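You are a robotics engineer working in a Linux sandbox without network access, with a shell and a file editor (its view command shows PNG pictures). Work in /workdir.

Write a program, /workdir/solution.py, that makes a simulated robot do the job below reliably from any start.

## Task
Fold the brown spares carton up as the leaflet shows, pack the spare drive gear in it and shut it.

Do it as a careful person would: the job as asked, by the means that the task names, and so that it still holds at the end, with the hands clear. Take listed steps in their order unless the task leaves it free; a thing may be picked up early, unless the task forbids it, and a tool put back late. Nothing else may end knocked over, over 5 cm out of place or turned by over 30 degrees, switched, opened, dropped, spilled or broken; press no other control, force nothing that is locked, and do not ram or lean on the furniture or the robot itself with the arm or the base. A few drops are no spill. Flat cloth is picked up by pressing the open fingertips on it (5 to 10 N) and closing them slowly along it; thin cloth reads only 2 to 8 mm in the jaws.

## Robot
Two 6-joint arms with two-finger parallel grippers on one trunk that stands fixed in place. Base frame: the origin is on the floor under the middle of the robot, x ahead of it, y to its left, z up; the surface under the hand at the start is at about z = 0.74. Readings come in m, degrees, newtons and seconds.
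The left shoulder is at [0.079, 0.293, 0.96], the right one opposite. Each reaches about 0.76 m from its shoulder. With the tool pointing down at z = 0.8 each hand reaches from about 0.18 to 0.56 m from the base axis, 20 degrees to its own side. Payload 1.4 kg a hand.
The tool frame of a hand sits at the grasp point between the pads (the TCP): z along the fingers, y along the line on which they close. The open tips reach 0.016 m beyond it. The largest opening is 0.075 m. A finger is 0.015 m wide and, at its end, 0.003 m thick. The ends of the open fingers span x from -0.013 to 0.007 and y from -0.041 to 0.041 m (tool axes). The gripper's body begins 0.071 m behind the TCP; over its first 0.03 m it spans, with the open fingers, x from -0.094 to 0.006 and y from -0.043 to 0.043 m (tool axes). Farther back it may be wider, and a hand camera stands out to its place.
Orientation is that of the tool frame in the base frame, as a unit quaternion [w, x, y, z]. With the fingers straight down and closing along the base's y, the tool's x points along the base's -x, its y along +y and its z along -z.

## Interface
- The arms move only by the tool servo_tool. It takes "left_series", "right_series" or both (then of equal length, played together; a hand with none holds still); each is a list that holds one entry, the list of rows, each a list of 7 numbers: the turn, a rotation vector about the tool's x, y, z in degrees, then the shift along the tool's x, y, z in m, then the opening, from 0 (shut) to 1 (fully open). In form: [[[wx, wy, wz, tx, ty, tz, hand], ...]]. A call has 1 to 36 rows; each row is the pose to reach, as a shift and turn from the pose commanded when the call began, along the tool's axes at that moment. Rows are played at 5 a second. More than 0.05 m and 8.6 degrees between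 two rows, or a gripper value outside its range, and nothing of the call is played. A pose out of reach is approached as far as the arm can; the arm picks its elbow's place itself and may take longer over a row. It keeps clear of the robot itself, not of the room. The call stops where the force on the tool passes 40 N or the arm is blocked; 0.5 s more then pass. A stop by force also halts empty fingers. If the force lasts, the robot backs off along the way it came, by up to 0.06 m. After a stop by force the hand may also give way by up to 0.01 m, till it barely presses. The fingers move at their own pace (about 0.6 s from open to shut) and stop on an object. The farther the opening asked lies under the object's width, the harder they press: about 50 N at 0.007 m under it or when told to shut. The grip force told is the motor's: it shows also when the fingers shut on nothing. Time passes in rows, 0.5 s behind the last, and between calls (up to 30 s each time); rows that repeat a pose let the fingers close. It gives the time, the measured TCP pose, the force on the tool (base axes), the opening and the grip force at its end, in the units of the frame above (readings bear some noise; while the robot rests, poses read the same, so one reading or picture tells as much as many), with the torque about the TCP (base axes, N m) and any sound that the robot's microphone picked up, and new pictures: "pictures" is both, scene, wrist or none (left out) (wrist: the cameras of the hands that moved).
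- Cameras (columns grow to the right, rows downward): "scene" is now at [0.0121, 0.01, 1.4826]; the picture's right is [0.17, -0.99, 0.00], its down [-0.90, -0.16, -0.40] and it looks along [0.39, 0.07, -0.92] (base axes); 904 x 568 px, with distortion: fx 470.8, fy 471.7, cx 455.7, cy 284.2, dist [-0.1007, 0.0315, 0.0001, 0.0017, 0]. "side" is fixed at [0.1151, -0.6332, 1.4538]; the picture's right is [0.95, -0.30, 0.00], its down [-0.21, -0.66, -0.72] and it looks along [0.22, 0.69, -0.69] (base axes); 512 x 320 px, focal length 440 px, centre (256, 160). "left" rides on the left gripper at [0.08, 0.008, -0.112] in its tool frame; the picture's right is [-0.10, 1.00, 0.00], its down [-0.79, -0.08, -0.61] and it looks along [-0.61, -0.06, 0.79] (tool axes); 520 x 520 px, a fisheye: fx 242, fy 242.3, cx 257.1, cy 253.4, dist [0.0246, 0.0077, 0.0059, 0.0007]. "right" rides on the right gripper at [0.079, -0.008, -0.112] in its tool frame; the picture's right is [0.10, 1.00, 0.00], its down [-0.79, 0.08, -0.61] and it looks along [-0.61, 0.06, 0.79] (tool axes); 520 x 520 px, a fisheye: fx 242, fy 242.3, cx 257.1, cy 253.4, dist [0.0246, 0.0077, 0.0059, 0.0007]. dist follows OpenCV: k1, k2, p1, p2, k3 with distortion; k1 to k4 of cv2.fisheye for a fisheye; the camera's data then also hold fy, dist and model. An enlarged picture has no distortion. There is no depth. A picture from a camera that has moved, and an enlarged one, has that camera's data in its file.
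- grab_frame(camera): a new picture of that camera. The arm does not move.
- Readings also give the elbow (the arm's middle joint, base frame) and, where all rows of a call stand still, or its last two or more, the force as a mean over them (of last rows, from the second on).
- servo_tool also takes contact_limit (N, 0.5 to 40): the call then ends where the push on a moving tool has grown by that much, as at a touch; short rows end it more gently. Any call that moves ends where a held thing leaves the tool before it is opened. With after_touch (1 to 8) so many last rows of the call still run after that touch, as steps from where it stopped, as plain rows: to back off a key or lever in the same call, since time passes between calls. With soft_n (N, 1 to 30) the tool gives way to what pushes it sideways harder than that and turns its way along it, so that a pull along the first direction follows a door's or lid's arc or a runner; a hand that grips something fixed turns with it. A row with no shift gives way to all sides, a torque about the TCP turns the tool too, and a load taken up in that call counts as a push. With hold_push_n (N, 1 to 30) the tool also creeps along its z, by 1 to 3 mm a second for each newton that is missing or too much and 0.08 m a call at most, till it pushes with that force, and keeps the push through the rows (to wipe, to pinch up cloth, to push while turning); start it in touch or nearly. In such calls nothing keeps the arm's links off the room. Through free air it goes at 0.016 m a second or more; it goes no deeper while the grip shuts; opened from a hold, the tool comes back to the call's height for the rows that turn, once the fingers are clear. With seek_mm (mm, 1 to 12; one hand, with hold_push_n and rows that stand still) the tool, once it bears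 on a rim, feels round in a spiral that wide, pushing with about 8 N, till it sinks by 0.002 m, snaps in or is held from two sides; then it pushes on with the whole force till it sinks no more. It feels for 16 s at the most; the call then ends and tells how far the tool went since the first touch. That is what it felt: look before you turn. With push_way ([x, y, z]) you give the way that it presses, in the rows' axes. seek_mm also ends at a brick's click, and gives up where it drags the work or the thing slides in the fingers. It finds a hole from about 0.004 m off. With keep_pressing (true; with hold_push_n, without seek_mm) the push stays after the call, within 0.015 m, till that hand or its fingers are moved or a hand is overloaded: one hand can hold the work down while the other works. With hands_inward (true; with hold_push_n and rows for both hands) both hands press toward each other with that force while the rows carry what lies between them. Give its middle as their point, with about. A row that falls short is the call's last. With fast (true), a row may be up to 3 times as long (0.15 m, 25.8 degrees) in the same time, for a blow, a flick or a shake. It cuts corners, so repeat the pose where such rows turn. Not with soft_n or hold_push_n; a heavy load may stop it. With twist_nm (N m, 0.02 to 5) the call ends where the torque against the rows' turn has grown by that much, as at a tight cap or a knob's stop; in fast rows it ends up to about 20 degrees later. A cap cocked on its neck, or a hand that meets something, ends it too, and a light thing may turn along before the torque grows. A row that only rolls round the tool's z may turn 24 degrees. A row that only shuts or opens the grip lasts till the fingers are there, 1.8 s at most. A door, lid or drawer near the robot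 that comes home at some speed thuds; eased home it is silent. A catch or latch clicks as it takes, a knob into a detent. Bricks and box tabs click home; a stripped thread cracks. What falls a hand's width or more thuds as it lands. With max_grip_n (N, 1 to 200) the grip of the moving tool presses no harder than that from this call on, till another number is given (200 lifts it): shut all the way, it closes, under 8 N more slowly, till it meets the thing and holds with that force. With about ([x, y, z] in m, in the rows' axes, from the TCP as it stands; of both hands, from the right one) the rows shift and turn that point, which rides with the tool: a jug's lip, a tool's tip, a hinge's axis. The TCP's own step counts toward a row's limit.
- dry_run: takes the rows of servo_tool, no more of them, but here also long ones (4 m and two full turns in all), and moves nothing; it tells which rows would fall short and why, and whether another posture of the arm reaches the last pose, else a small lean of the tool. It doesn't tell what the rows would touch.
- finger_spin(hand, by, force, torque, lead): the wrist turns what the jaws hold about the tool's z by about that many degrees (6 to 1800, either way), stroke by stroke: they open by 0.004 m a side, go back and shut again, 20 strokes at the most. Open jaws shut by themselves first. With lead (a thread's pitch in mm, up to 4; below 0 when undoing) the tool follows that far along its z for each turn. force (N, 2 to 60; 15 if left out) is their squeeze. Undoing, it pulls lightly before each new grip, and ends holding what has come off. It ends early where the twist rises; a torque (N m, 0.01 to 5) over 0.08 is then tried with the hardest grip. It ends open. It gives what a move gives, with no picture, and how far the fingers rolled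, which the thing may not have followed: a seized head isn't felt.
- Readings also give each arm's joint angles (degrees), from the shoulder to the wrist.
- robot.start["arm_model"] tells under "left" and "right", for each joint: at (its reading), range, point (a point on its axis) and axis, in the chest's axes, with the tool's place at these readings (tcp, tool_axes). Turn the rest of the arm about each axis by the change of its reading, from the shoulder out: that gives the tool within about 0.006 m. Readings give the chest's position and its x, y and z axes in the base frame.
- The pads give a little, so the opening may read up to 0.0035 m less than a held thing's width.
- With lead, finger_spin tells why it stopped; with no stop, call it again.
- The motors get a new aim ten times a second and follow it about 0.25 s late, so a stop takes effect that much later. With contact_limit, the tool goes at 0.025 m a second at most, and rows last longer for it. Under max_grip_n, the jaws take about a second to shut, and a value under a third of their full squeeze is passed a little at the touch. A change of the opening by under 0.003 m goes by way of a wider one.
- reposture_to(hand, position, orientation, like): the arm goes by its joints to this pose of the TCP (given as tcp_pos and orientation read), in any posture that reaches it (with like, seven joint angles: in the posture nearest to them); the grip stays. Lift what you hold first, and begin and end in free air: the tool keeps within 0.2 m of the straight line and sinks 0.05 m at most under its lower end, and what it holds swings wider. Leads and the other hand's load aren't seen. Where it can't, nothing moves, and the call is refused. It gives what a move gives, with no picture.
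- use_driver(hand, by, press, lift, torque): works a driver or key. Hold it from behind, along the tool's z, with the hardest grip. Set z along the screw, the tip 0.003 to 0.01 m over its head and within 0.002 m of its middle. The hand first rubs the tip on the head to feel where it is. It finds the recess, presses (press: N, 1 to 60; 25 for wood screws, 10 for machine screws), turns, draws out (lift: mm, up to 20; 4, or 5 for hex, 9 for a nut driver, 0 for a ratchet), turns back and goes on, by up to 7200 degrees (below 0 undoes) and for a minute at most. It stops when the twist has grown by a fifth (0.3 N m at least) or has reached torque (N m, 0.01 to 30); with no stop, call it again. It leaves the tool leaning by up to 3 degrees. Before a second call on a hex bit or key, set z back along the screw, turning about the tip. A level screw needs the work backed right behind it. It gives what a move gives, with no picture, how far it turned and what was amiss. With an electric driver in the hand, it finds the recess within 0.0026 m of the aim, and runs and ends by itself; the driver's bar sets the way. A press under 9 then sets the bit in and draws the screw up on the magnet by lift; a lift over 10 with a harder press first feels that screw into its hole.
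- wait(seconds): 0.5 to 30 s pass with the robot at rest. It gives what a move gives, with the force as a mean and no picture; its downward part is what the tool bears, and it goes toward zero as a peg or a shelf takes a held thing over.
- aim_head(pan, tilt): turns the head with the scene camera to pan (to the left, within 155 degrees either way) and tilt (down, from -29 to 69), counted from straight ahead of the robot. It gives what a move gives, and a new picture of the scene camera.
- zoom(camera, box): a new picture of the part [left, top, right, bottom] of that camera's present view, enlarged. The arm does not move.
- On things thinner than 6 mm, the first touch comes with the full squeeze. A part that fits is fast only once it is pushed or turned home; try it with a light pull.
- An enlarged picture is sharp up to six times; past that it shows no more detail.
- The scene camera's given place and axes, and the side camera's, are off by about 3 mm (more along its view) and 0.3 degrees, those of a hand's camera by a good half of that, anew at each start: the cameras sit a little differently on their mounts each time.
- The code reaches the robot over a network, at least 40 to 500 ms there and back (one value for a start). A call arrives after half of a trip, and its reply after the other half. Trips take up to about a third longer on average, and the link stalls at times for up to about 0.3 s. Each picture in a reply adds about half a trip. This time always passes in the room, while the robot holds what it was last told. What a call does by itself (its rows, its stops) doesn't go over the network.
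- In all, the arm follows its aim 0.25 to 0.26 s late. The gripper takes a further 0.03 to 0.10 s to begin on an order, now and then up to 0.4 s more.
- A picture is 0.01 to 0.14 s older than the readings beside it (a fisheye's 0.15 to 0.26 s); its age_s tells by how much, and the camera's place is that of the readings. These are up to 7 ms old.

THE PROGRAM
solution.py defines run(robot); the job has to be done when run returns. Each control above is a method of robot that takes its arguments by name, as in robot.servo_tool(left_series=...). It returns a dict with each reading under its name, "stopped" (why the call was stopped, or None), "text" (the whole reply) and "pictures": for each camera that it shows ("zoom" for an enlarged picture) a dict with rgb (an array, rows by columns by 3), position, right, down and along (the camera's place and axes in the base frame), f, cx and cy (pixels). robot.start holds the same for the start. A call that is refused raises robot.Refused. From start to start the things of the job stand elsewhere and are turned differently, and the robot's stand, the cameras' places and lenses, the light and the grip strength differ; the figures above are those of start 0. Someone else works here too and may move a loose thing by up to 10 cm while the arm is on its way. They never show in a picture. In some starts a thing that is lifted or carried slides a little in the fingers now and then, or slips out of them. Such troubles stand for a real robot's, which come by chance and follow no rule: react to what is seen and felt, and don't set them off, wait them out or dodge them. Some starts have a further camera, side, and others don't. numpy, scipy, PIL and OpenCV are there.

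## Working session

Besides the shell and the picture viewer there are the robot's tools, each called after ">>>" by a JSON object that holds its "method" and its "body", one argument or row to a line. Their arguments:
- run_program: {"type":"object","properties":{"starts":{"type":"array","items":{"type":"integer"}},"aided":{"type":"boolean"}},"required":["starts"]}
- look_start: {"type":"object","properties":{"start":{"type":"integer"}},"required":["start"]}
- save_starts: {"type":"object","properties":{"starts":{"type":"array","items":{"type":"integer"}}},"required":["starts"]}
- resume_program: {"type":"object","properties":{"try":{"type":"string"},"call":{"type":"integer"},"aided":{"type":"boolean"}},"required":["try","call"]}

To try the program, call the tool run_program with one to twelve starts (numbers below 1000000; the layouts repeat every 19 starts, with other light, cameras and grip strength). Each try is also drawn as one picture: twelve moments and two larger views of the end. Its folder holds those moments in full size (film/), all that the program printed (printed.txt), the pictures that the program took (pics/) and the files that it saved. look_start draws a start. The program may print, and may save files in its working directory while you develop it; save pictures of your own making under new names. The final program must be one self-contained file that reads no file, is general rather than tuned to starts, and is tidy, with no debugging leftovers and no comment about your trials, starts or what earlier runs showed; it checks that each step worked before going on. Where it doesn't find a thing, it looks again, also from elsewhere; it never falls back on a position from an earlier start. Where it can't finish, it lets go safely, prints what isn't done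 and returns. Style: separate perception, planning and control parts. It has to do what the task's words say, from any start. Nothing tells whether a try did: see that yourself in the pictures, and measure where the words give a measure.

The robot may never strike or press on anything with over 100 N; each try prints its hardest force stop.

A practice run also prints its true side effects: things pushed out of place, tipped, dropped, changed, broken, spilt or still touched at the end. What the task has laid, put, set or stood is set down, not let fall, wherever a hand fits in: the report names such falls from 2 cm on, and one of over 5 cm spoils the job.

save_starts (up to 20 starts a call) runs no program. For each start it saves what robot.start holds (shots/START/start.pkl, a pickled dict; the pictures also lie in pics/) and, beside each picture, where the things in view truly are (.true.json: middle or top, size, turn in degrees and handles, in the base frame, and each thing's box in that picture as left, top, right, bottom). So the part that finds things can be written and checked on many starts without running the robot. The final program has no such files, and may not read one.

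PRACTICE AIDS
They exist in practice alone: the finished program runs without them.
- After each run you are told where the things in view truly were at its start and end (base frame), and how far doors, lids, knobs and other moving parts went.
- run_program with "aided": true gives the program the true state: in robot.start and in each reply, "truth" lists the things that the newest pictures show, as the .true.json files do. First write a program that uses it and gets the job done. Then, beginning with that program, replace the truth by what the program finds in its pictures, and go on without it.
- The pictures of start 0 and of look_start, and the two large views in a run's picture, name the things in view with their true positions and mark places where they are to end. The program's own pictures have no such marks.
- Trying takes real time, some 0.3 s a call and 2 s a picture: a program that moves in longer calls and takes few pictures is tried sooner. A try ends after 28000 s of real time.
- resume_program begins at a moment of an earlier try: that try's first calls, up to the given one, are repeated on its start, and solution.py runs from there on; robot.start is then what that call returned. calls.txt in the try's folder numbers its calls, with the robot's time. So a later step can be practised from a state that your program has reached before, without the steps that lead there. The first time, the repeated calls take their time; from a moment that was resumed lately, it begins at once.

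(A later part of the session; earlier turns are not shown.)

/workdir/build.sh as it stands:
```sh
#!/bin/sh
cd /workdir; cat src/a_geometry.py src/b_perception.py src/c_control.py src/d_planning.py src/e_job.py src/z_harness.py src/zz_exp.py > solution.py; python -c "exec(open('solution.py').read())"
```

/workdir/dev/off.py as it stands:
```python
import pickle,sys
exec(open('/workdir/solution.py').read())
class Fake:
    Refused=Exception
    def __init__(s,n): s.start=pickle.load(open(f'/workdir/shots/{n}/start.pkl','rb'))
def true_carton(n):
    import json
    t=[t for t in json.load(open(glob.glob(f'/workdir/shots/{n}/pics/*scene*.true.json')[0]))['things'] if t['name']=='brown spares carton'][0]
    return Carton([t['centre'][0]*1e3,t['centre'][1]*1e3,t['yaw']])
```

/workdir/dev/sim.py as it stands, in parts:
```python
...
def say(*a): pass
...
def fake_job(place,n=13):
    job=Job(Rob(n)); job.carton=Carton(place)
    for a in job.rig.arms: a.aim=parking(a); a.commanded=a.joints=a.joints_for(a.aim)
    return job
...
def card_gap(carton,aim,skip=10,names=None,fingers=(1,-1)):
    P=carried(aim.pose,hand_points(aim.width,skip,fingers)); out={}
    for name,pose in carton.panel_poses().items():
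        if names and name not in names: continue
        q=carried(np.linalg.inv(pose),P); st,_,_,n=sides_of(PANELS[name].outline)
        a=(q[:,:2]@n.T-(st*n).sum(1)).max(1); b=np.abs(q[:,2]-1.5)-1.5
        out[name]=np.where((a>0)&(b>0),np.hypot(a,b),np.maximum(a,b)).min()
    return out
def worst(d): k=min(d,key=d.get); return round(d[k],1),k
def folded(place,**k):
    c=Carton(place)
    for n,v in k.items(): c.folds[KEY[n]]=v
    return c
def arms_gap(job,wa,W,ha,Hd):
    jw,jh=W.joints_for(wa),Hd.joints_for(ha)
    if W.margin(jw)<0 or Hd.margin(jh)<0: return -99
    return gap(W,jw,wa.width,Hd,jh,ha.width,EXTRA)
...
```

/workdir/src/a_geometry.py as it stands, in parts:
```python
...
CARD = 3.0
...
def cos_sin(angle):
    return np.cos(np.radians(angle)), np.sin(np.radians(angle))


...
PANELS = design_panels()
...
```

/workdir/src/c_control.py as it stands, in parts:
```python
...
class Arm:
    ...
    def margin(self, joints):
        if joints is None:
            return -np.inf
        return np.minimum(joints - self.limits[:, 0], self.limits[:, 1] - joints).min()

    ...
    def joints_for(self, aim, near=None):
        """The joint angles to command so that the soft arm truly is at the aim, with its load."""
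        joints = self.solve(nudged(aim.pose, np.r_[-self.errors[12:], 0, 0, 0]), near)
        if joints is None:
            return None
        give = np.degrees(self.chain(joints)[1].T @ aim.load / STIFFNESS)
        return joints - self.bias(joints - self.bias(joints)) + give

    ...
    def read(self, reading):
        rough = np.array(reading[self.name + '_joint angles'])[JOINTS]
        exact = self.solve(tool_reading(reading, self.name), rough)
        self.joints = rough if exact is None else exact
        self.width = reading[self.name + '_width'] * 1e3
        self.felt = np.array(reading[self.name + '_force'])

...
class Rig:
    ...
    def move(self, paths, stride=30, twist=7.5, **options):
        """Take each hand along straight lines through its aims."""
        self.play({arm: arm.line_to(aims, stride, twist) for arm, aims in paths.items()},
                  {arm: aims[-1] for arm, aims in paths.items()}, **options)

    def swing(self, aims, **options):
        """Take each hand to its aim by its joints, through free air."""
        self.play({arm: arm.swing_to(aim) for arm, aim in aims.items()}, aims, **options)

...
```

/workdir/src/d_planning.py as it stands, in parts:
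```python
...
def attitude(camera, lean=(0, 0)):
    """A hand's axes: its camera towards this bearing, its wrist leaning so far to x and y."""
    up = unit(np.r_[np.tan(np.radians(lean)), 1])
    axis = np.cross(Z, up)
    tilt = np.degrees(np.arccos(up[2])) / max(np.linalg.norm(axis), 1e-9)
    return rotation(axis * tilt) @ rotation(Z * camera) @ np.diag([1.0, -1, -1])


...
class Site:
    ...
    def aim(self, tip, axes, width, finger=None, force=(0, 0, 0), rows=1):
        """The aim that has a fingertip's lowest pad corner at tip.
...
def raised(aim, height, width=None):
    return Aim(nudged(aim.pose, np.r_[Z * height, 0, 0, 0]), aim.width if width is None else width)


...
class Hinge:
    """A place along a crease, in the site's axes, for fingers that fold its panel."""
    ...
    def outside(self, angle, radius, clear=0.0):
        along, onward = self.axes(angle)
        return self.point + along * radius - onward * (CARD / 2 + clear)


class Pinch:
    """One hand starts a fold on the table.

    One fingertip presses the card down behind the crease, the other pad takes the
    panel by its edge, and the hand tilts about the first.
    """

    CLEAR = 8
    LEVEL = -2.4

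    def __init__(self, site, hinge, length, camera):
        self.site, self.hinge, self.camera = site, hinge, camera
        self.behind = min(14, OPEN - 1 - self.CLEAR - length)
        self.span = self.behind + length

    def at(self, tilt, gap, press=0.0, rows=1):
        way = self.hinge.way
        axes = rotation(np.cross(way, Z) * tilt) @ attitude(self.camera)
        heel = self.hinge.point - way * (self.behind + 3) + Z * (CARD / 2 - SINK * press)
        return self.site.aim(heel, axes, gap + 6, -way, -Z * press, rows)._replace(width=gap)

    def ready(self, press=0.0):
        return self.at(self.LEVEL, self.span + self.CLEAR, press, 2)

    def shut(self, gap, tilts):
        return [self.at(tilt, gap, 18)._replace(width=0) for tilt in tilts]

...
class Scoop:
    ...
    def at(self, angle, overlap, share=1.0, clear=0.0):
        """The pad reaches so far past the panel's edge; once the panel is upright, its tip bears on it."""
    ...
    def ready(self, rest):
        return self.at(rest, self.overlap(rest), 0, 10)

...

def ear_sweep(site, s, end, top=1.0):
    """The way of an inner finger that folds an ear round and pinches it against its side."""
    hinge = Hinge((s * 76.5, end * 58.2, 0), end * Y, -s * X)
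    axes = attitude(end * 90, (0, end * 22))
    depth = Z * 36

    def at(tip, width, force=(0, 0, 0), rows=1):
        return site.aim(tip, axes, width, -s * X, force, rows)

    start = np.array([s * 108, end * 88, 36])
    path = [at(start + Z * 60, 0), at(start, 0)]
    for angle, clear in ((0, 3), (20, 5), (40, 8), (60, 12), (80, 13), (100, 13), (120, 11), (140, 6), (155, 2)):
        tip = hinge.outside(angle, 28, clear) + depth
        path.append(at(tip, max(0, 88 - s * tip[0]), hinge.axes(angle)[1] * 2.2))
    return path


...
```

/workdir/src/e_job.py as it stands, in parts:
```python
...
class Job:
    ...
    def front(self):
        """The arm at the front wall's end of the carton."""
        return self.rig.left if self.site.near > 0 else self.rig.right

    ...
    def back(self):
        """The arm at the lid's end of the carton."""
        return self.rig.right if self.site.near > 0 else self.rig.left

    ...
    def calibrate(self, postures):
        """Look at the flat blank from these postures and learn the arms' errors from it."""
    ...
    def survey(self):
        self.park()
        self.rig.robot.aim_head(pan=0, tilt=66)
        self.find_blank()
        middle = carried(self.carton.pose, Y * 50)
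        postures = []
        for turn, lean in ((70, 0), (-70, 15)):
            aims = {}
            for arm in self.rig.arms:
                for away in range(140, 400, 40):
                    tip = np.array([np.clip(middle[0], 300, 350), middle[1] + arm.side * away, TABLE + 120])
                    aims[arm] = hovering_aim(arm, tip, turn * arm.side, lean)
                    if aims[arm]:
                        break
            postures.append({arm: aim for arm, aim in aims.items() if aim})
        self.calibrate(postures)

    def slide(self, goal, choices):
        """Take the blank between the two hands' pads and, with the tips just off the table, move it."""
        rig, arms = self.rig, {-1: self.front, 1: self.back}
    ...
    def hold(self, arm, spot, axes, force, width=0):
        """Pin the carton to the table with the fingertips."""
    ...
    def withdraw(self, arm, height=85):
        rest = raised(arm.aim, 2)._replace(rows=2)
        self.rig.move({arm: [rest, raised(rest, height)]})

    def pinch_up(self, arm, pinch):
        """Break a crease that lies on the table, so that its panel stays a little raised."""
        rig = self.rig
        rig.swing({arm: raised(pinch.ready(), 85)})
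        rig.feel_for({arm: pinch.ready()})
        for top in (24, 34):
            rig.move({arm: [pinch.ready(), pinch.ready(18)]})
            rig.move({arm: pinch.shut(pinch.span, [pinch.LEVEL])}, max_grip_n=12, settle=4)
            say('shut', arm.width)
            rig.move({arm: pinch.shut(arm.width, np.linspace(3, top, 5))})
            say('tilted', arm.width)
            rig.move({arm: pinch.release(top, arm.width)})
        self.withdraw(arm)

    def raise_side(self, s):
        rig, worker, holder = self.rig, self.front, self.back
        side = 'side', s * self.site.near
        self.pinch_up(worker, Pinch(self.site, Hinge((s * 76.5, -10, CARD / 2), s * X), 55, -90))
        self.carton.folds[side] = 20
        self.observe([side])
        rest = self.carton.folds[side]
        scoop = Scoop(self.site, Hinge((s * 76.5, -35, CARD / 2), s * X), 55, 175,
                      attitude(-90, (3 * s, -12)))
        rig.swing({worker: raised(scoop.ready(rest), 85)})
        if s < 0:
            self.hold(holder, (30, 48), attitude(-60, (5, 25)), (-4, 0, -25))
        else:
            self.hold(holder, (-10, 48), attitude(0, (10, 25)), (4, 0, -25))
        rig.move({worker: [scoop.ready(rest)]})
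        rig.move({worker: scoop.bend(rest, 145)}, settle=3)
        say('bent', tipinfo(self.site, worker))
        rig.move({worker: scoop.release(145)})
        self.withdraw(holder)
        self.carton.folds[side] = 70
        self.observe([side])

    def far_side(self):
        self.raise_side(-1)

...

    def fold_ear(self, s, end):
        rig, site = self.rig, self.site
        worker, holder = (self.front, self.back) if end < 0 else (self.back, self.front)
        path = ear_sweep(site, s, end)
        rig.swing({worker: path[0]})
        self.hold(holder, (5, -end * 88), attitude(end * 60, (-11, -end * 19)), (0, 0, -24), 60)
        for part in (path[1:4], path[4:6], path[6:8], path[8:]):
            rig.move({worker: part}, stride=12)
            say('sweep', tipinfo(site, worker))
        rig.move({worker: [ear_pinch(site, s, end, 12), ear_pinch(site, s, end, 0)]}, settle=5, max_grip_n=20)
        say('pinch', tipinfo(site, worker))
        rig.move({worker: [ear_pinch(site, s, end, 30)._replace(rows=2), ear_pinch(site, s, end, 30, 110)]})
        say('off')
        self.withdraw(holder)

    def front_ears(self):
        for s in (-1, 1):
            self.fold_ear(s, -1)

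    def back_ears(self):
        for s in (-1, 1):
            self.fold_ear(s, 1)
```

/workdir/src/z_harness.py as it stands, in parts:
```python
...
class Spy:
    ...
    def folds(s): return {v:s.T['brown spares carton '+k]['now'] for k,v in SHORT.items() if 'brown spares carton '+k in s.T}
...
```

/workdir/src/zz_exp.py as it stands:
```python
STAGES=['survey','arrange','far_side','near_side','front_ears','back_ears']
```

```bash
cd /workdir && python3 - <<'E'
p='src/d_planning.py'; s=open(p).read()
s=s.replace('''        return [self.at(tilt, gap, 18)._replace(width=0) for tilt in tilts]''','''        return [self.at(tilt, gap, self.PRESS)._replace(width=gap - 9) for tilt in tilts]''')
s=s.replace('''    LEVEL = -2.4
''','''    LEVEL = -2.4
    PRESS = 22
''')
a=s.index("def ear_sweep")
s=s[:a]+'''class Ear:
    """The strokes that fold an ear of a standing side."""

    def __init__(self, site, s, end):
        self.site, self.s, self.end = site, s, end
        self.hinge = Hinge((s * 76.5, end * 58.2, 0), end * Y, -s * X)

    def clamp(self, angle, width, height=30, rows=1):
        """The ear's top edge between the pads; they keep the side upright while they turn the ear."""
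        along = self.hinge.axes(angle)[0]
        axes = attitude(np.degrees(np.arctan2(along[1], along[0])), 10 * along[:2])
        tip = self.hinge.point + along * 46 + Z * height + self.s * X * height / 12
        return self.site.aim(tip, axes, width, rows=rows)

    def pushing(self, tip, width, finger=None, force=(0, 0, 0)):
        return self.site.aim(tip + Z * 36, attitude(self.end * 90, (0, self.end * 22)), width, finger, force)

    def sweep(self):
        """The way on which the inner finger takes the ear round to its side."""
        path = []
        for angle, clear in ((10, 14), (40, 10), (60, 12), (80, 13), (100, 13), (120, 11), (140, 6), (155, 2)):
            tip = self.hinge.outside(angle, 32, clear)
            path.append(self.pushing(tip, max(0, 88 - self.s * tip[0]), -self.s * X,
                                     self.hinge.axes(angle)[1] * min(2.2, angle / 30)))
        return path

    def pinch(self, width):
        return self.pushing(np.array([self.s * 76.5, self.end * 28, 0]), width)


'''
open(p,'w').write(s)
p='src/e_job.py'; s=open(p).read()
s=s.replace('''        for top in (24, 34):
            rig.move({arm: [pinch.ready(), pinch.ready(18)]})
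            rig.move({arm: pinch.shut(pinch.span, [pinch.LEVEL])}, max_grip_n=12, settle=4)''','''        for top, squeeze in ((20, 12), (32, 9)):
            rig.move({arm: [pinch.ready(), pinch.ready(pinch.PRESS)]})
            rig.move({arm: pinch.shut(pinch.span, [pinch.LEVEL])}, max_grip_n=squeeze, settle=4)''')
s=s.replace('''        self.calibrate(postures)

    def observe''','''        self.calibrate(postures)
        self.observe()

    def observe''')
s=s.replace("Hinge((s * 76.5, -10, CARD / 2), s * X), 55, -90)","Hinge((s * 76.5, 10, CARD / 2), s * X), 55, -90)")
a=s.index("    def fold_ear"); b=s.index("    def front_ears")
s=s[:a]+'''    def fold_ear(self, s, end):
        rig, site = self.rig, self.site
        worker, holder = (self.front, self.back) if end < 0 else (self.back, self.front)
        ear = Ear(site, s, end)
        rig.swing({worker: ear.clamp(0, 60, 90)})
        self.hold(holder, (5, -end * 88), attitude(end * 60, (-11, -end * 19)), (0, 0, -24), 60)
        rig.move({worker: [ear.clamp(0, 60), ear.clamp(0, 0)]}, settle=4, max_grip_n=25)
        say('clamped', tipinfo(site, worker))
        rig.move({worker: [ear.clamp(angle, 0) for angle in np.linspace(0, 62, 9)[1:]]}, settle=1)
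        say('turned', tipinfo(site, worker))
        path = ear.sweep()
        rig.move({worker: [ear.clamp(45, 25, rows=2), ear.clamp(35, 25, 75), raised(path[0], 40)]})
        say('let go')
        for part in (path[:3], path[3:5], path[5:]):
            rig.move({worker: part}, stride=12)
            say('sweep', tipinfo(site, worker))
        rig.move({worker: [ear.pinch(12), ear.pinch(0)]}, settle=4)
        say('pinch', tipinfo(site, worker))
        rig.move({worker: [ear.pinch(30)._replace(rows=2), raised(ear.pinch(30), 75)]})
        say('off')
        self.withdraw(holder)

'''+s[b:]
open(p,'w').write(s)
E
./build.sh; cat > dev/t9.py <<'E'
exec(open('/workdir/dev/sim.py').read())
def tipinfo(*a): pass
VERB=False
job=fake_job([300,0,180])
job.far_side(); job.carton.place[0]=348; job.raise_side(1)
VERB=True
job.front_ears()
E
python3 dev/t9.py
```

```text
   fold_ear:1133 rows 17 gap 427(1, 0) body 195 far 453 margin 29 l4
   hold:1079 rows 8 gap 108(1, 2) body 217 far 405 margin 30 r4
   hold:1080 rows 8 gap 104(1, 2) body 298 far 423 margin 39 r6
   fold_ear:1135 rows 4 gap 108(1, 2) body 377 far 460 margin 39 l4
   fold_ear:1137 rows 16 gap 106(1, 2) body 285 far 440 margin 47 l4
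   fold_ear:1140 rows 10 gap 109(1, 2) body 293 far 440 margin 44 l4
   fold_ear:1143 rows 6 gap 111(1, 2) body 373 far 445 margin 47 l4
   fold_ear:1143 rows 2 gap 93(1, 2) body 369 far 439 margin 56 l4
   fold_ear:1143 rows 5 gap 77(1, 2) body 370 far 445 margin 54 l4
   fold_ear:1145 rows 2 gap 75(1, 2) body 379 far 435 margin 52 l4
   fold_ear:1147 rows 5 gap 75(1, 2) body 379 far 441 margin 38 l4
   withdraw:1084 rows 5 gap 63(1, 2) body 299 far 421 margin 39 r6
   fold_ear:1133 rows 4 gap 39(1, 2) body 214 far 398 margin 41 l4
   hold:1079 rows 1 gap 69(5, 2) body 300 far 397 margin 39 r6
   hold:1080 rows 8 gap 79(1, 2) body 298 far 423 margin 39 r6
   fold_ear:1135 rows 4 gap 82(1, 2) body 216 far 302 margin 46 l3
   fold_ear:1137 rows 16 gap 75(1, 2) body 219 far 382 margin 10 l6
   fold_ear:1140 rows 10 gap 76(1, 2) body 215 far 375 margin 16 l6
   fold_ear:1143 rows 6 gap 90(1, 2) body 216 far 298 margin 38 l3
   fold_ear:1143 rows 2 gap 71(1, 2) body 236 far 307 margin 44 l3
   fold_ear:1143 rows 5 gap 43(1, 2) body 225 far 305 margin 47 l3
   fold_ear:1145 rows 2 gap 42(1, 2) body 226 far 282 margin 51 l3
   fold_ear:1147 rows 5 gap 42(1, 2) body 226 far 288 margin 51 l3
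   withdraw:1084 rows 5 gap 28(1, 2) body 299 far 421 margin 39 r6
```

>>> {"method": "resume_program", "body": {
  "try": "031_start13",
  "call": 79,
  "aided": true
}}

```text
start 13: the program ran to its end; ended at 335 s after 50 calls; force stops 0; side effects: none; picture: runs/032_start13/film.png
truly, at the start (base frame, m): brown spares carton middle [0.319, -0.048, 0.741], turned -177.0 degrees; spare drive gear middle [0.301, 0.349, 0.759], turned 88.0 degrees; brown spares carton inside top [0.319, -0.05, 0.743], turned -177.0 degrees; brown spares carton right side middle [0.215, -0.054, 0.741], turned to -0.0 degrees (shut 90.0, open 0.0); brown spares carton back wall middle [0.323, -0.137, 0.741], turned to -0.0 degrees (shut 90.0, open 0.0); brown spares carton right back ear middle [0.22, -0.141, 0.741], turned to 0.0 degrees (shut 90.0, open 0.0); brown spares carton front wall middle [0.314, 0.041, 0.741], turned to -0.0 degrees (shut 90.0, open 0.0); brown spares carton right front ear middle [0.211, 0.034, 0.741], turned to -0.0 degrees (shut 90.0, open 0.0); brown spares carton wall top middle [0.313, 0.072, 0.741], turned to -0.0 degrees (shut 90.0, open 0.0); brown spares carton inner wall middle [0.311, 0.102, 0.741], turned to -0.0 degrees (shut 90.0, open 0.0); brown spares carton left side middle [0.423, -0.043, 0.741], turned to -0.0 degrees (shut 90.0, open 0.0); brown spares carton lid middle [0.328, -0.221, 0.741], turned to -0.0 degrees (shut 90.0, open 0.0); brown spares carton left back ear middle [0.427, -0.13, 0.741], turned to 0.0 degrees (shut 90.0, open 0.0); brown spares carton right lid wing middle [0.236, -0.229, 0.741], turned to 0.0 degrees (shut 90.0, open 0.0); brown spares carton left front ear middle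 [0.418, 0.045, 0.741], turned to -0.0 degrees (shut 90.0, open 0.0); brown spares carton left lid wing middle [0.42, -0.219, 0.741], turned to 0.0 degrees (shut 90.0, open 0.0)
truly, at the end (base frame, m): brown spares carton middle [0.366, -0.002, 0.742], turned 178.0 degrees; spare drive gear middle [0.301, 0.349, 0.759], turned 88.0 degrees; brown spares carton inside top [0.366, -0.004, 0.743], turned 178.0 degrees; brown spares carton right front ear middle [0.31, 0.055, 0.777], turned to 93.9 degrees (shut 90.0, open 0.0); brown spares carton right back ear middle [0.307, -0.057, 0.777], turned to 94.4 degrees (shut 90.0, open 0.0); brown spares carton left front ear middle [0.424, 0.052, 0.776], turned to 93.7 degrees (shut 90.0, open 0.0); brown spares carton right side middle [0.281, 0.0, 0.768], turned to 71.3 degrees (shut 90.0, open 0.0); brown spares carton front wall middle [0.369, 0.087, 0.742], turned to 0.5 degrees (shut 90.0, open 0.0); brown spares carton wall top middle [0.37, 0.118, 0.742], turned to 1.0 degrees (shut 90.0, open 0.0); brown spares carton inner wall middle [0.371, 0.148, 0.743], turned to 0.7 degrees (shut 90.0, open 0.0); brown spares carton left side middle [0.451, -0.005, 0.768], turned to 73.3 degrees (shut 90.0, open 0.0); brown spares carton back wall middle [0.364, -0.092, 0.742], turned to -0.1 degrees (shut 90.0, open 0.0); brown spares carton left back ear middle [0.421, -0.06, 0.776], turned to 94.2 degrees (shut 90.0, open 0.0); brown spares carton right lid wing middle [0.269, -0.176, 0.742], turned to 0.1 degrees (shut 90.0, open 0.0); brown spares carton lid middle [0.361, -0.176, 0.742], turned to 0.1 degrees (shut 90.0, open 0.0); carton leaflet middle [0.597, -0.036, 0.873], turned -87.0 degrees
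truly, parts that move: brown spares carton right side turns from 90 (shut) to 0 (open) degrees: -0 at the start, -0 to 134.5 on the way, 71.3 at the end; brown spares carton back wall turns from 90 (shut) to 0 (open) degrees: -0 at the start, -0.9 to 1.5 on the way, -0.1 at the end; brown spares carton right back ear turns from 90 (shut) to 0 (open) degrees: 0 at the start, -0.6 to 172 on the way, 94.4 at the end; brown spares carton front wall turns from 90 (shut) to 0 (open) degrees: -0 at the start, -2.2 to 2 on the way, 0.5 at the end; brown spares carton right front ear turns from 90 (shut) to 0 (open) degrees: -0 at the start, -0.7 to 172 on the way, 93.9 at the end; brown spares carton wall top turns from 90 (shut) to 0 (open) degrees: -0 at the start, -0 to 1.7 on the way, 1 at the end; brown spares carton inner wall turns from 90 (shut) to 0 (open) degrees: -0 at the start, -0 to 0.8 on the way, 0.7 at the end; brown spares carton left side turns from 90 (shut) to 0 (open) degrees: -0 at the start, -0 to 138.2 on the way, 73.3 at the end
0.3] w 2.5 | [367.  -2. 742.] 178.0 t0 LFE=94 RFE=94 LBE=-1 RBE=-1 LS=89 RS=71 WT=1 IW=1
[109 287s] turned right tip [-37.4  83.6  31.5] off [2.4 1.  1.5] F [-2.2 -0.9  2.7] w 2.5 | [367.  -2. 741.] 178.0 t0 LFE=94 RFE=94 LBE=61 RBE=-1 LS=90 RS=71 WT=1 IW=1
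[110 290s] let go | [367.  -2. 742.] 178.0 t1 LFE=94 RFE=94 LBE=29 RBE=-1 LS=73 RS=71 WT=1 IW=1 BW=-1
[111 292s] sweep right tip [-91.8  84.2  36.9] off [-1.8 -1.5  1. ] F [-0.6  2.4 -0.8] w 32.7 | [367.  -2. 742.] 178.0 t0 LFE=94 RFE=94 LBE=61 RBE=-1 LS=92 RS=71 WT=1 IW=1
[112 294s] sweep right tip [-46.8  67.1  38. ] off [-5.9  0.   2.6] F [-0.5  2.5  2.4] w 45.4 | [367.  -2. 742.] 178.0 t0 LFE=94 RFE=94 LBE=101 RBE=-1 LS=92 RS=71 WT=1 IW=1
[113 296s] sweep right tip [-65.6  30.6  37.1] off [-7.  -0.1  1.6] F [4.6 4.1 0.2] w 27.6 | [367.  -2. 742.] 178.0 t0 LFE=94 RFE=94 LBE=153 RBE=-1 LS=72 RS=71 WT=1 IW=1
[114 298s] pinch right tip [-81.6  29.   36.9] off [0.8 0.9 0.9] F [0.3 0.9 2.8] w 8.2 | [367.  -2. 741.] 178.0 t0 LFE=94 RFE=94 LBE=172 RBE=-1 LS=88 RS=71 WT=1 IW=1
[115 300s] off | [367.  -2. 742.] 178.0 t1 LFE=94 RFE=94 LBE=95 RBE=-1 LS=73 RS=71 FW=1 WT=1 IW=1 BW=-1
[120 313s] clamped right tip [ 81.8 104.2  31.7] off [-0.4 -0.1  1.7] F [-1.  -0.   0.6] w 2.5 | [366.  -2. 742.] 178.0 t0 LFE=94 RFE=94 LBE=94 RBE=1 LS=73 RS=89 WT=1 IW=1
[121 318s] turned right tip [36.6 77.5 31.2] off [-0.2  0.5  1.2] F [1.5 2.2 1.1] w 2.5 | [366.  -2. 741.] 178.0 t0 LFE=94 RFE=94 LBE=94 RBE=62 LS=73 RS=90 WT=1 IW=1
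[122 321s] let go | [366.  -2. 742.] 178.0 t1 LFE=94 RFE=94 LBE=94 RBE=29 LS=73 RS=71 FW=1 WT=1 IW=1 BW=-1
[123 323s] sweep right tip [54.6 84.7 36.7] off [ 1.1 -1.   0.8] F [3.5 2.8 0.7] w 32.7 | [366.  -3. 742.] 178.0 t0 LFE=94 RFE=94 LBE=94 RBE=69 LS=73 RS=92 WT=1 IW=1
[124 324s] sweep right tip [49.1 79.2 36.7] off [ 7.7 11.1  1.6] F [ 4.5 11.  14.5] w 45.0 | [366.  -3. 741.] 178.0 t0 LFE=94 RFE=94 LBE=94 RBE=81 LS=73 RS=92 WT=1 IW=1
[125 326s] sweep right tip [66.6 34.4 33.6] off [ 8.4  3.4 -1.9] F [1.4 2.9 1.3] w 28.5 | [366.  -2. 742.] 178.0 t0 LFE=94 RFE=94 LBE=94 RBE=153 LS=73 RS=71 WT=1 IW=1
[126 329s] pinch right tip [82.  31.3 34.7] off [-0.4  3.1 -1.3] F [-0.8  0.5  0.5] w 7.8 | [366.  -2. 742.] 178.0 t0 LFE=94 RFE=94 LBE=94 RBE=172 LS=73 RS=88 WT=1 IW=1
[127 331s] off | [366.  -2. 742.] 178.0 t1 LFE=94 RFE=94 LBE=94 RBE=95 LS=73 RS=71 FW=1 WT=1 IW=1 BW=-1
  cpu 0.3
[129 335s] CHECKPOINT after back_ears call 129 | [366.  -2. 742.] 178.0 t0 LFE=94 RFE=94 LBE=94 RBE=94 LS=73 RS=71 WT=1 IW=1
```

View /workdir/runs/032_start13/film.png

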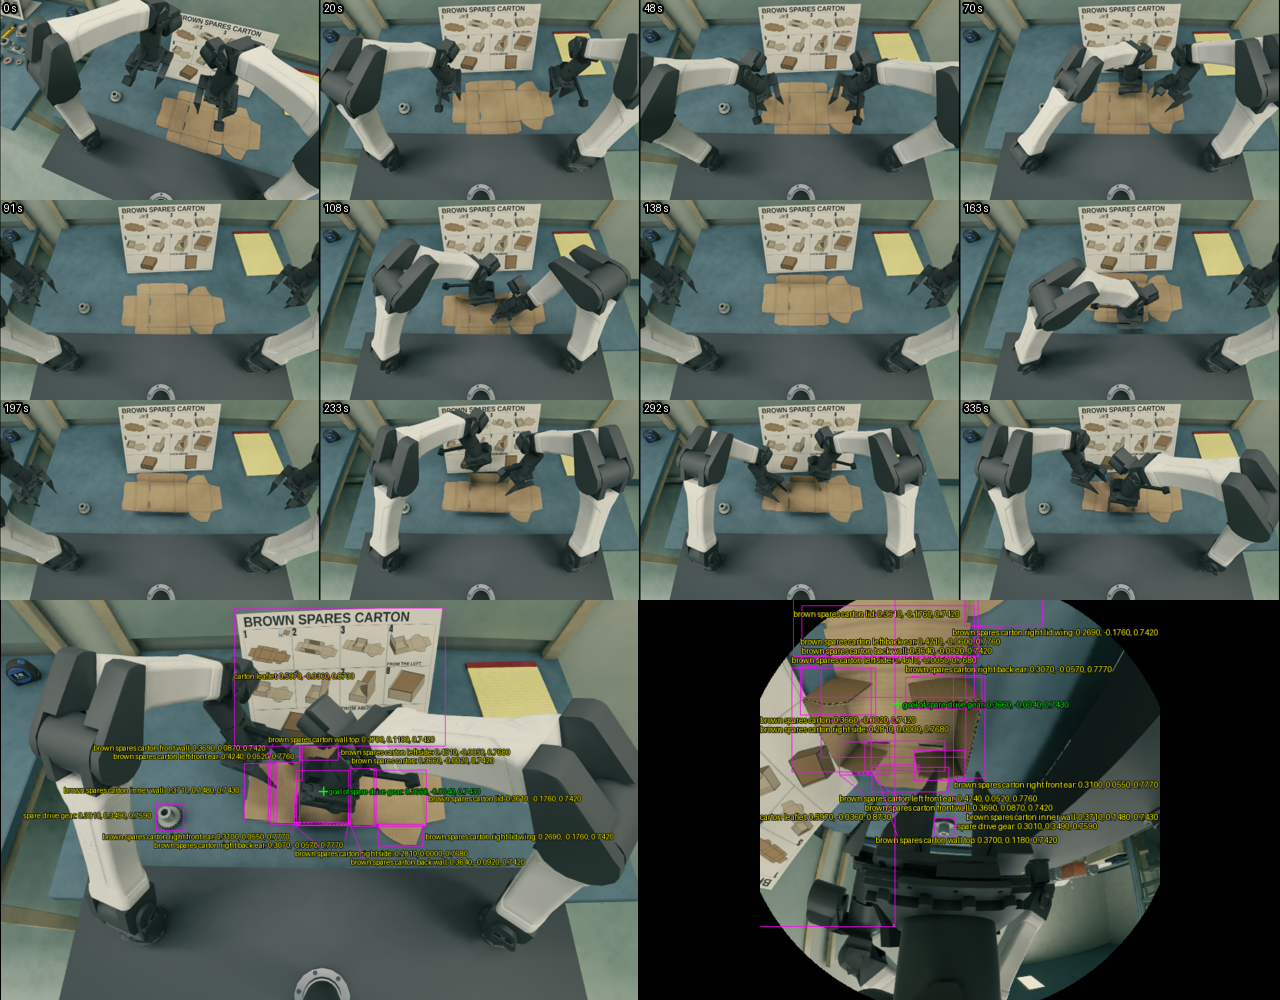

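View /workdir/pics/leaf.png

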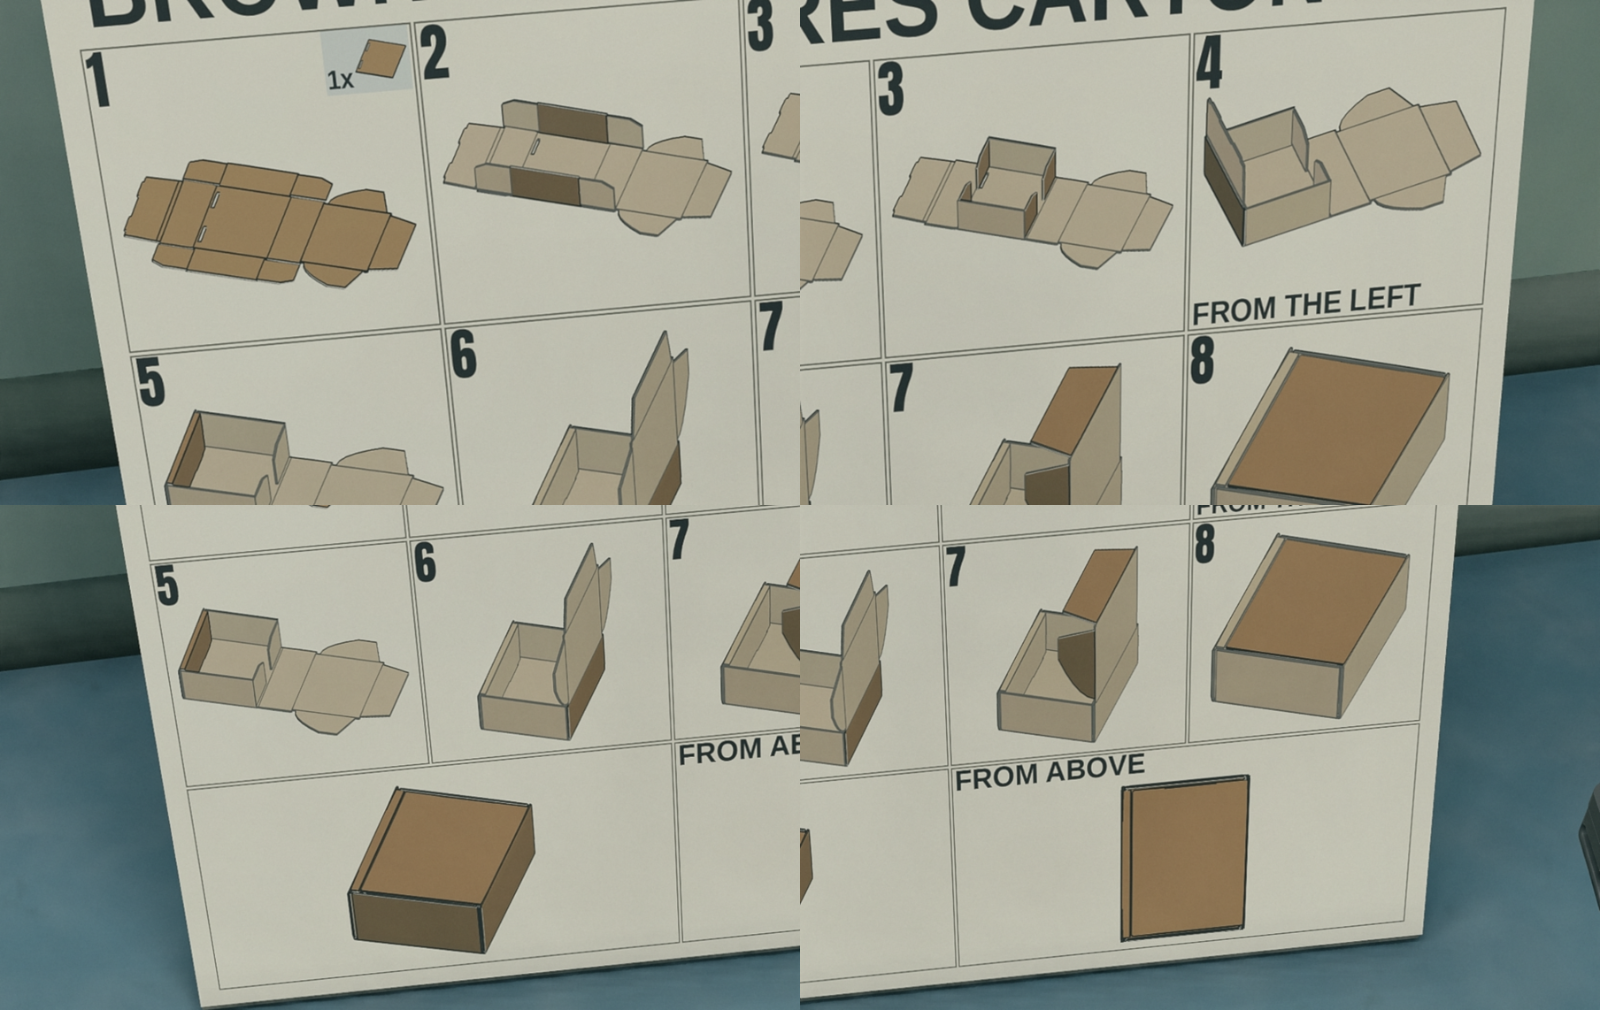

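```bash
cd /workdir && python3 - <<'E'
p='src/d_planning.py'; s=open(p).read()
s=s.replace('''        return self.site.aim(tip + Z * 36, attitude(self.end * 90, (0, self.end * 22)), width, finger, force)''','''        return self.site.aim(tip, attitude(self.end * 90, (0, self.end * 30)), width, finger, force)''')
s=s.replace('''            tip = self.hinge.outside(angle, 32, clear)
''','''            tip = self.hinge.outside(angle, 32, clear) + Z * np.interp(angle, (40, 100), (28, 37))
''')
s=s.replace("self.end * 28, 0]), width)","self.end * 30, 36]), width)")
s+='''class FrontWall:
    """The strokes that stand the front wall up and roll the inner wall over the ears.

    The hand leans outward, so that its outer finger's pad is a ramp.
    """

    LEAN = 42

    def __init__(self, site):
        self.site, self.foot = site, Hinge((10, -61.5, CARD / 2), -Y)

    def at(self, tip, lean, width, force=(0, 0, 0), rows=1):
        return self.site.aim(tip, attitude(0, (0, -lean)), width, -Y, force, rows)

    def ramp(self, hinge, angle, length, overlap):
        """Where the tip is while the pad reaches so far past a panel's edge."""
        if angle > 90 - self.LEAN:
            return hinge.outside(angle, length - overlap)
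        return hinge.outside(angle, length) - overlap * hinge.axes(90 - self.LEAN)[0]

    def curl(self, rest):
        """Take the inner wall by its edge, break the front crease and bend the inner wall over."""
        overlap = min(16, (52 * cos_sin(rest)[1] - 5) / cos_sin(self.LEAN)[0])
        path = []
        for wall, inner, force in ((0, rest, (0, 0)), (10, 35, (2, 3)), (25, 42, (3, 2)), (40, 48, (4, 0)),
                                   (34, 75, (5, -1)), (20, 105, (4, -3)), (8, 135, (3, -4)), (2, 160, (2, -5))):
            ridge = Hinge(self.foot.point + 62 * self.foot.axes(wall)[0], -Y)
            tip = self.ramp(ridge, wall + inner, 52, np.interp(inner, (48, 105), (overlap, 16)))
            path.append(self.at(tip, self.LEAN, 70, (0, *force), 2))
        ready = self.at(self.ramp(Hinge((10, -123.4, CARD / 2), -Y), rest, 52, overlap) - 14 * Y, self.LEAN, 70)
        return [ready] + path

    def uncurl(self):
        return [self.at(np.array([10, y, z]), self.LEAN, 70) for y, z in ((-105, 45), (-130, 55), (-150, 45))]

    def stand(self, rest):
        """Get under the front wall's ridge and push the wall upright."""
        overlap = min(14, (62 * cos_sin(rest)[1] - 4) / cos_sin(self.LEAN)[0])
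        path = [self.at(self.ramp(self.foot, rest, 63.5, overlap) - 14 * Y, self.LEAN, 70)]
        for angle in (rest, *np.linspace(rest + 8, 91, 8)):
            tip = self.ramp(self.foot, angle, 63.5, np.interp(angle, (45, 85), (overlap, 17)))
            path.append(self.at(tip, self.LEAN, 70, self.foot.axes(angle)[1] * 4.5 * (angle > rest), 2))
        return path

    def roll(self):
        """The outer finger keeps the wall upright while the inner one takes the inner wall down."""
        return [self.at(self.foot.outside(90, height), lean, width, Y * push) for height, lean, width, push in (
            (46, 42, 62, 4), (46, 42, 54, 4), (46, 42, 47, 4), (46, 40, 40, 4), (46, 20, 40, 3), (46, 0, 40, 1),
            (38, 0, 37, 0), (30, 0, 33, 0), (24, 0, 28, 0), (20, 0, 22, 0), (18, 0, 16, 0), (18, 0, 10, 0))]


'''
open(p,'w').write(s)
p='src/e_job.py'; s=open(p).read()
s=s.replace("def pinch_up(self, arm, pinch):","def pinch_up(self, arm, pinch, most=32):").replace("((20, 12), (32, 9))","((20, 12), (most, 9))")
s+='''    def crease_front(self):
        self.observe()
        self.pinch_up(self.front, Pinch(self.site, Hinge((10, -116.6, CARD / 2), -Y), 59, 0), 30)
        self.carton.folds['inner wall'] = 20
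        self.observe(['inner wall'])

    def front_wall(self):
        rig, worker, holder = self.rig, self.front, self.back
        wall = FrontWall(self.site)
        path = wall.curl(self.carton.folds['inner wall'])
        rig.swing({worker: raised(path[0], 80)})
        self.hold(holder, HOLD[0], attitude(*HOLD[1]), (0, -4, -25))
        rig.move({worker: path[:1]})
        for part in (path[1:3], path[3:5], path[5:7], path[7:]):
            rig.move({worker: part})
            say('curl', tipinfo(self.site, worker))
        path = wall.stand(10)
        rig.move({worker: wall.uncurl() + path[:1]})
        say('uncurled')
        for part in (path[1:4], path[4:7], path[7:]):
            rig.move({worker: part})
            say('stand', tipinfo(self.site, worker))
        path = wall.roll()
        for part in (path[:4], path[4:6], path[6:8], path[8:10], path[10:]):
            rig.move({worker: part}, max_grip_n=40)
            say('roll', tipinfo(self.site, worker))
        self.withdraw(holder)
        rig.move({worker: [path[-1]._replace(width=0)]}, settle=4)
        say('pinched', tipinfo(self.site, worker))
        rig.move({worker: [path[-1]._replace(width=30, rows=2)]})
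        say('opened')
        rig.move({worker: [raised(path[-1], 80, 30)]})
        say('up')

HOLD = (0, 25), (-30, (0, 28))
'''
open(p,'w').write(s)
E
./build.sh; cat > dev/t10.py <<'E'
exec(open('/workdir/dev/sim.py').read())
job=fake_job([352,0,180]); site=job.site
wall=FrontWall(site); P=wall.curl(20)[::3]+wall.stand(10)[-3::2]+wall.roll()[4::3]+wall.roll()[5:6]
c=folded([352,0,180],LS=71,RS=71,LFE=94,RFE=94,LBE=94,RBE=94)
print([round(job.front.margin(job.front.joints_for(p))) for p in P])
out=[]
for x in (-15,0,15):
  for y in (15,25):
    for cam in (-60,-30,0,30,90):
      for lean in ((0,15),(0,25),(0,35),(-12,25),(12,25)):
        h=site.aim((x,y,3),attitude(cam,lean),0)
        m=job.back.margin(job.back.joints_for(h))
        if m<10: continue
        g=min(arms_gap(job,p,job.front,h,job.back) for p in P); k=worst(card_gap(c,h,15,[n for n in PANELS if n!='floor']))
        out.append((round(g),k,x,y,cam,lean,round(m)))
out=[o for o in out if o[1][0]>-6]
out.sort(key=lambda o:-min(o[0]/4,o[1][0]+6))
for o in out[:14]: print(o)
E
python3 dev/t10.py
```

```text
[46, 45, 47, 46, 48, 59, 43, 45, 40]
(42, (np.float64(1.8), ('back ear', -1)), 0, 25, -60, (0, 35), 29)
(28, (np.float64(0.5), ('back ear', -1)), 0, 25, -60, (0, 25), 27)
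(23, (np.float64(-1.0), ('back ear', -1)), 0, 15, -30, (12, 25), 52)
(40, (np.float64(-1.1), ('back ear', 1)), 0, 25, -60, (12, 25), 24)
(37, (np.float64(-1.2), ('back ear', -1)), -15, 25, -60, (12, 25), 25)
(30, (np.float64(-1.2), ('back ear', 1)), 0, 15, -60, (12, 25), 22)
(30, (np.float64(-1.2), ('back ear', 1)), 15, 15, -60, (0, 25), 25)
(24, (np.float64(-1.2), ('back ear', 1)), 15, 15, -30, (0, 25), 54)
(24, (np.float64(-1.3), ('back ear', -1)), 0, 15, -30, (0, 25), 55)
(28, (np.float64(-1.4), ('back ear', -1)), -15, 15, -60, (0, 35), 28)
(39, (np.float64(-1.4), ('back ear', -1)), -15, 15, 0, (0, 35), 57)
(36, (np.float64(-1.4), ('back ear', -1)), -15, 25, -30, (0, 25), 58)
(48, (np.float64(-1.4), ('back ear', -1)), -15, 25, 0, (0, 35), 57)
(23, (np.float64(-1.4), ('back ear', -1)), 0, 15, -60, (0, 25), 26)
```

```bash
cd /workdir && sed -i 's/^HOLD = .*/HOLD = (0, 25), (-60, (0, 35))/' src/e_job.py && echo "STAGES=['survey','arrange','far_side','near_side','front_ears','back_ears','crease_front','front_wall']" > src/zz_exp.py && ./build.sh && cat > dev/t9.py <<'E'
exec(open('/workdir/dev/sim.py').read())
def tipinfo(*a): pass
VERB=False
job=fake_job([354,0,178])
job.front_ears(); job.crease_front(); job.front_wall()
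E
python3 dev/t9.py
```

```text
!! fold_ear:1188 rows 16 gap 75(1, 2) body 227 far 392 margin 7 l6
```

>>> {"method": "resume_program", "body": {
  "try": "032_start13",
  "call": 129,
  "aided": true
}}

```text
start 13: the program ran to its end; ended at 412 s after 40 calls; force stops 0; side effects: none; picture: runs/033_start13/film.png
truly, at the start (base frame, m): brown spares carton middle [0.319, -0.048, 0.741], turned -177.0 degrees; spare drive gear middle [0.301, 0.349, 0.759], turned 88.0 degrees; brown spares carton inside top [0.319, -0.05, 0.743], turned -177.0 degrees; brown spares carton right side middle [0.215, -0.054, 0.741], turned to -0.0 degrees (shut 90.0, open 0.0); brown spares carton back wall middle [0.323, -0.137, 0.741], turned to -0.0 degrees (shut 90.0, open 0.0); brown spares carton right back ear middle [0.22, -0.141, 0.741], turned to 0.0 degrees (shut 90.0, open 0.0); brown spares carton front wall middle [0.314, 0.041, 0.741], turned to -0.0 degrees (shut 90.0, open 0.0); brown spares carton right front ear middle [0.211, 0.034, 0.741], turned to -0.0 degrees (shut 90.0, open 0.0); brown spares carton wall top middle [0.313, 0.072, 0.741], turned to -0.0 degrees (shut 90.0, open 0.0); brown spares carton inner wall middle [0.311, 0.102, 0.741], turned to -0.0 degrees (shut 90.0, open 0.0); brown spares carton left side middle [0.423, -0.043, 0.741], turned to -0.0 degrees (shut 90.0, open 0.0); brown spares carton lid middle [0.328, -0.221, 0.741], turned to -0.0 degrees (shut 90.0, open 0.0); brown spares carton left back ear middle [0.427, -0.13, 0.741], turned to 0.0 degrees (shut 90.0, open 0.0); brown spares carton right lid wing middle [0.236, -0.229, 0.741], turned to 0.0 degrees (shut 90.0, open 0.0); brown spares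 carton left front ear middle [0.418, 0.045, 0.741], turned to -0.0 degrees (shut 90.0, open 0.0); brown spares carton left lid wing middle [0.42, -0.219, 0.741], turned to 0.0 degrees (shut 90.0, open 0.0)
truly, at the end (base frame, m): brown spares carton middle [0.365, -0.006, 0.742], turned 178.0 degrees; spare drive gear middle [0.301, 0.349, 0.759], turned 88.0 degrees; brown spares carton inside top [0.365, -0.008, 0.743], turned 178.0 degrees; brown spares carton right front ear middle [0.31, 0.052, 0.777], turned to 93.8 degrees (shut 90.0, open 0.0); brown spares carton right back ear middle [0.306, -0.061, 0.777], turned to 94.0 degrees (shut 90.0, open 0.0); brown spares carton left back ear middle [0.421, -0.064, 0.777], turned to 94.4 degrees (shut 90.0, open 0.0); brown spares carton left front ear middle [0.424, 0.048, 0.777], turned to 94.0 degrees (shut 90.0, open 0.0); brown spares carton back wall middle [0.363, -0.095, 0.742], turned to 0.0 degrees (shut 90.0, open 0.0); brown spares carton right side middle [0.28, -0.004, 0.768], turned to 71.1 degrees (shut 90.0, open 0.0); brown spares carton front wall middle [0.368, 0.083, 0.742], turned to 0.0 degrees (shut 90.0, open 0.0); brown spares carton left side middle [0.45, -0.009, 0.768], turned to 72.0 degrees (shut 90.0, open 0.0); brown spares carton wall top middle [0.369, 0.114, 0.742], turned to 1.9 degrees (shut 90.0, open 0.0); brown spares carton inner wall middle [0.37, 0.144, 0.744], turned to 2.7 degrees (shut 90.0, open 0.0); brown spares carton lid middle [0.36, -0.179, 0.742], turned to -0.0 degrees (shut 90.0, open 0.0); brown spares carton right lid wing middle [0.268, -0.179, 0.742], turned to 0.1 degrees (shut 90.0, open 0.0); brown spares carton left lid wing middle [0.452, -0.185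, 0.742], turned to 0.1 degrees (shut 90.0, open 0.0)
truly, parts that move: brown spares carton right side turns from 90 (shut) to 0 (open) degrees: -0 at the start, -0 to 93.5 on the way, 71.1 at the end; brown spares carton back wall turns from 90 (shut) to 0 (open) degrees: -0 at the start, -0.9 to 0.8 on the way, 0 at the end; brown spares carton right back ear turns from 90 (shut) to 0 (open) degrees: 0 at the start, -0.6 to 172 on the way, 94 at the end; brown spares carton front wall turns from 90 (shut) to 0 (open) degrees: -0 at the start, -2.2 to 0.7 on the way, 0 at the end; brown spares carton right front ear turns from 90 (shut) to 0 (open) degrees: -0 at the start, -0.7 to 172 on the way, 93.8 at the end; brown spares carton wall top turns from 90 (shut) to 0 (open) degrees: -0 at the start, -0 to 13.9 on the way, 1.9 at the end; brown spares carton inner wall turns from 90 (shut) to 0 (open) degrees: -0 at the start, -0.5 to 14.3 on the way, 2.7 at the end; brown spares carton left side turns from 90 (shut) to 0 (open) degrees: -0 at the start, -0 to 94 on the way, 72 at the end
] 178.0 t0 LFE=94 RFE=94 LBE=94 RBE=94 LS=72 RS=71 WT=2 IW=3
[153 383s] curl left tip [   6.2 -107.1   96.8] off [0.9 5.3 6.9] F [-0.1 -0.4 -1.6] w 70.7 | [365.  -7. 741.] 178.0 t0 LFE=94 RFE=94 LBE=94 RBE=94 LS=72 RS=71 WT=2 IW=3
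[154 385s] curl left tip [  5.8 -98.7  54.6] off [0.7 2.6 3.4] F [ 2.4 -1.   0.8] w 70.7 | [365.  -7. 741.] 178.0 t0 LFE=94 RFE=94 LBE=94 RBE=94 LS=72 RS=71 WT=2 IW=3
[155 386s] curl left tip [ 13.9 -94.2  11.9] off [-0.5 -2.2 -2.9] F [ 3.  -1.1  0.7] w 70.7 | [365.  -7. 741.] 178.0 t0 LFE=94 RFE=94 LBE=94 RBE=94 LS=72 RS=71 WT=2 IW=3
[156 389s] uncurled | [365.  -7. 741.] 178.0 t0 LFE=94 RFE=94 LBE=94 RBE=94 LS=72 RS=71 WT=1 IW=3
[157 391s] stand left tip [   7.  -105.7   27.7] off [1.6 6.3 6.4] F [-0.2  0.4 -2. ] w 70.7 | [365.  -7. 741.] 178.0 t0 LFE=94 RFE=94 LBE=94 RBE=94 LS=72 RS=71 WT=2 IW=3
[158 393s] stand left tip [  7.7 -80.   50.3] off [2.4 8.4 7.6] F [-0.1 -0.8 -0.9] w 70.7 | [365.  -7. 741.] 178.0 t0 LFE=94 RFE=94 LBE=94 RBE=94 LS=72 RS=71 WT=2 IW=3
[159 395s] stand left tip [  7.4 -54.6  52. ] off [2.2 7.6 6.4] F [ 1.4 -0.7  1.9] w 70.7 | [365.  -7. 741.] 178.0 t0 LFE=94 RFE=94 LBE=94 RBE=94 LS=72 RS=71 WT=2 IW=3
[160 397s] roll left tip [  4.8 -54.8  51.6] off [-0.3  8.5  5.7] F [-2.5  0.3 -0.1] w 40.1 | [365.  -7. 741.] 178.0 t0 LFE=94 RFE=94 LBE=94 RBE=94 LS=72 RS=71 WT=2 IW=3
[161 399s] roll left tip [ 15.4 -61.9  47.5] off [0.4 2.9 0.4] F [ 3.2 -2.4  0.5] w 40.1 | [365.  -6. 741.] 178.0 t0 LFE=94 RFE=94 LBE=94 RBE=94 LS=72 RS=71 WT=2 IW=3
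[162 401s] roll left tip [  6.4 -62.5  32.1] off [1.4 2.5 0.7] F [1.5 0.6 0.3] w 33.1 | [365.  -6. 741.] 178.0 t0 LFE=94 RFE=94 LBE=94 RBE=94 LS=72 RS=71 WT=2 IW=3
[163 402s] roll left tip [  5.8 -63.8  22.3] off [0.7 1.2 0.9] F [-1.4  2.2  0.6] w 22.0 | [365.  -6. 741.] 178.0 t0 LFE=94 RFE=94 LBE=94 RBE=94 LS=72 RS=71 WT=2 IW=3
[164 404s] roll left tip [  6.7 -50.2  19.6] off [1.7 1.1 0.1] F [-5.   3.1 -2.2] w 9.5 | [365.  -6. 741.] 178.0 t0 LFE=94 RFE=94 LBE=94 RBE=94 LS=72 RS=71 WT=2 IW=3
[166 408s] pinched left tip [  6.2 -55.   20.1] off [1.2 1.  0.6] F [-0.5  0.6  1.5] w 0.0 | [365.  -6. 742.] 178.0 t0 LFE=94 RFE=94 LBE=94 RBE=94 LS=72 RS=71 WT=2 IW=3
[167 409s] opened | [365.  -6. 742.] 178.0 t0 LFE=94 RFE=94 LBE=94 RBE=94 LS=72 RS=71 WT=2 IW=3
[168 411s] up | [365.  -6. 742.] 178.0 t0 LFE=94 RFE=94 LBE=94 RBE=94 LS=72 RS=71 WT=2 IW=3
  cpu 0.2
[169 412s] CHECKPOINT after front_wall call 169 | [365.  -6. 742.] 178.0 t0 LFE=94 RFE=94 LBE=94 RBE=94 LS=72 RS=71 WT=2 IW=3
```

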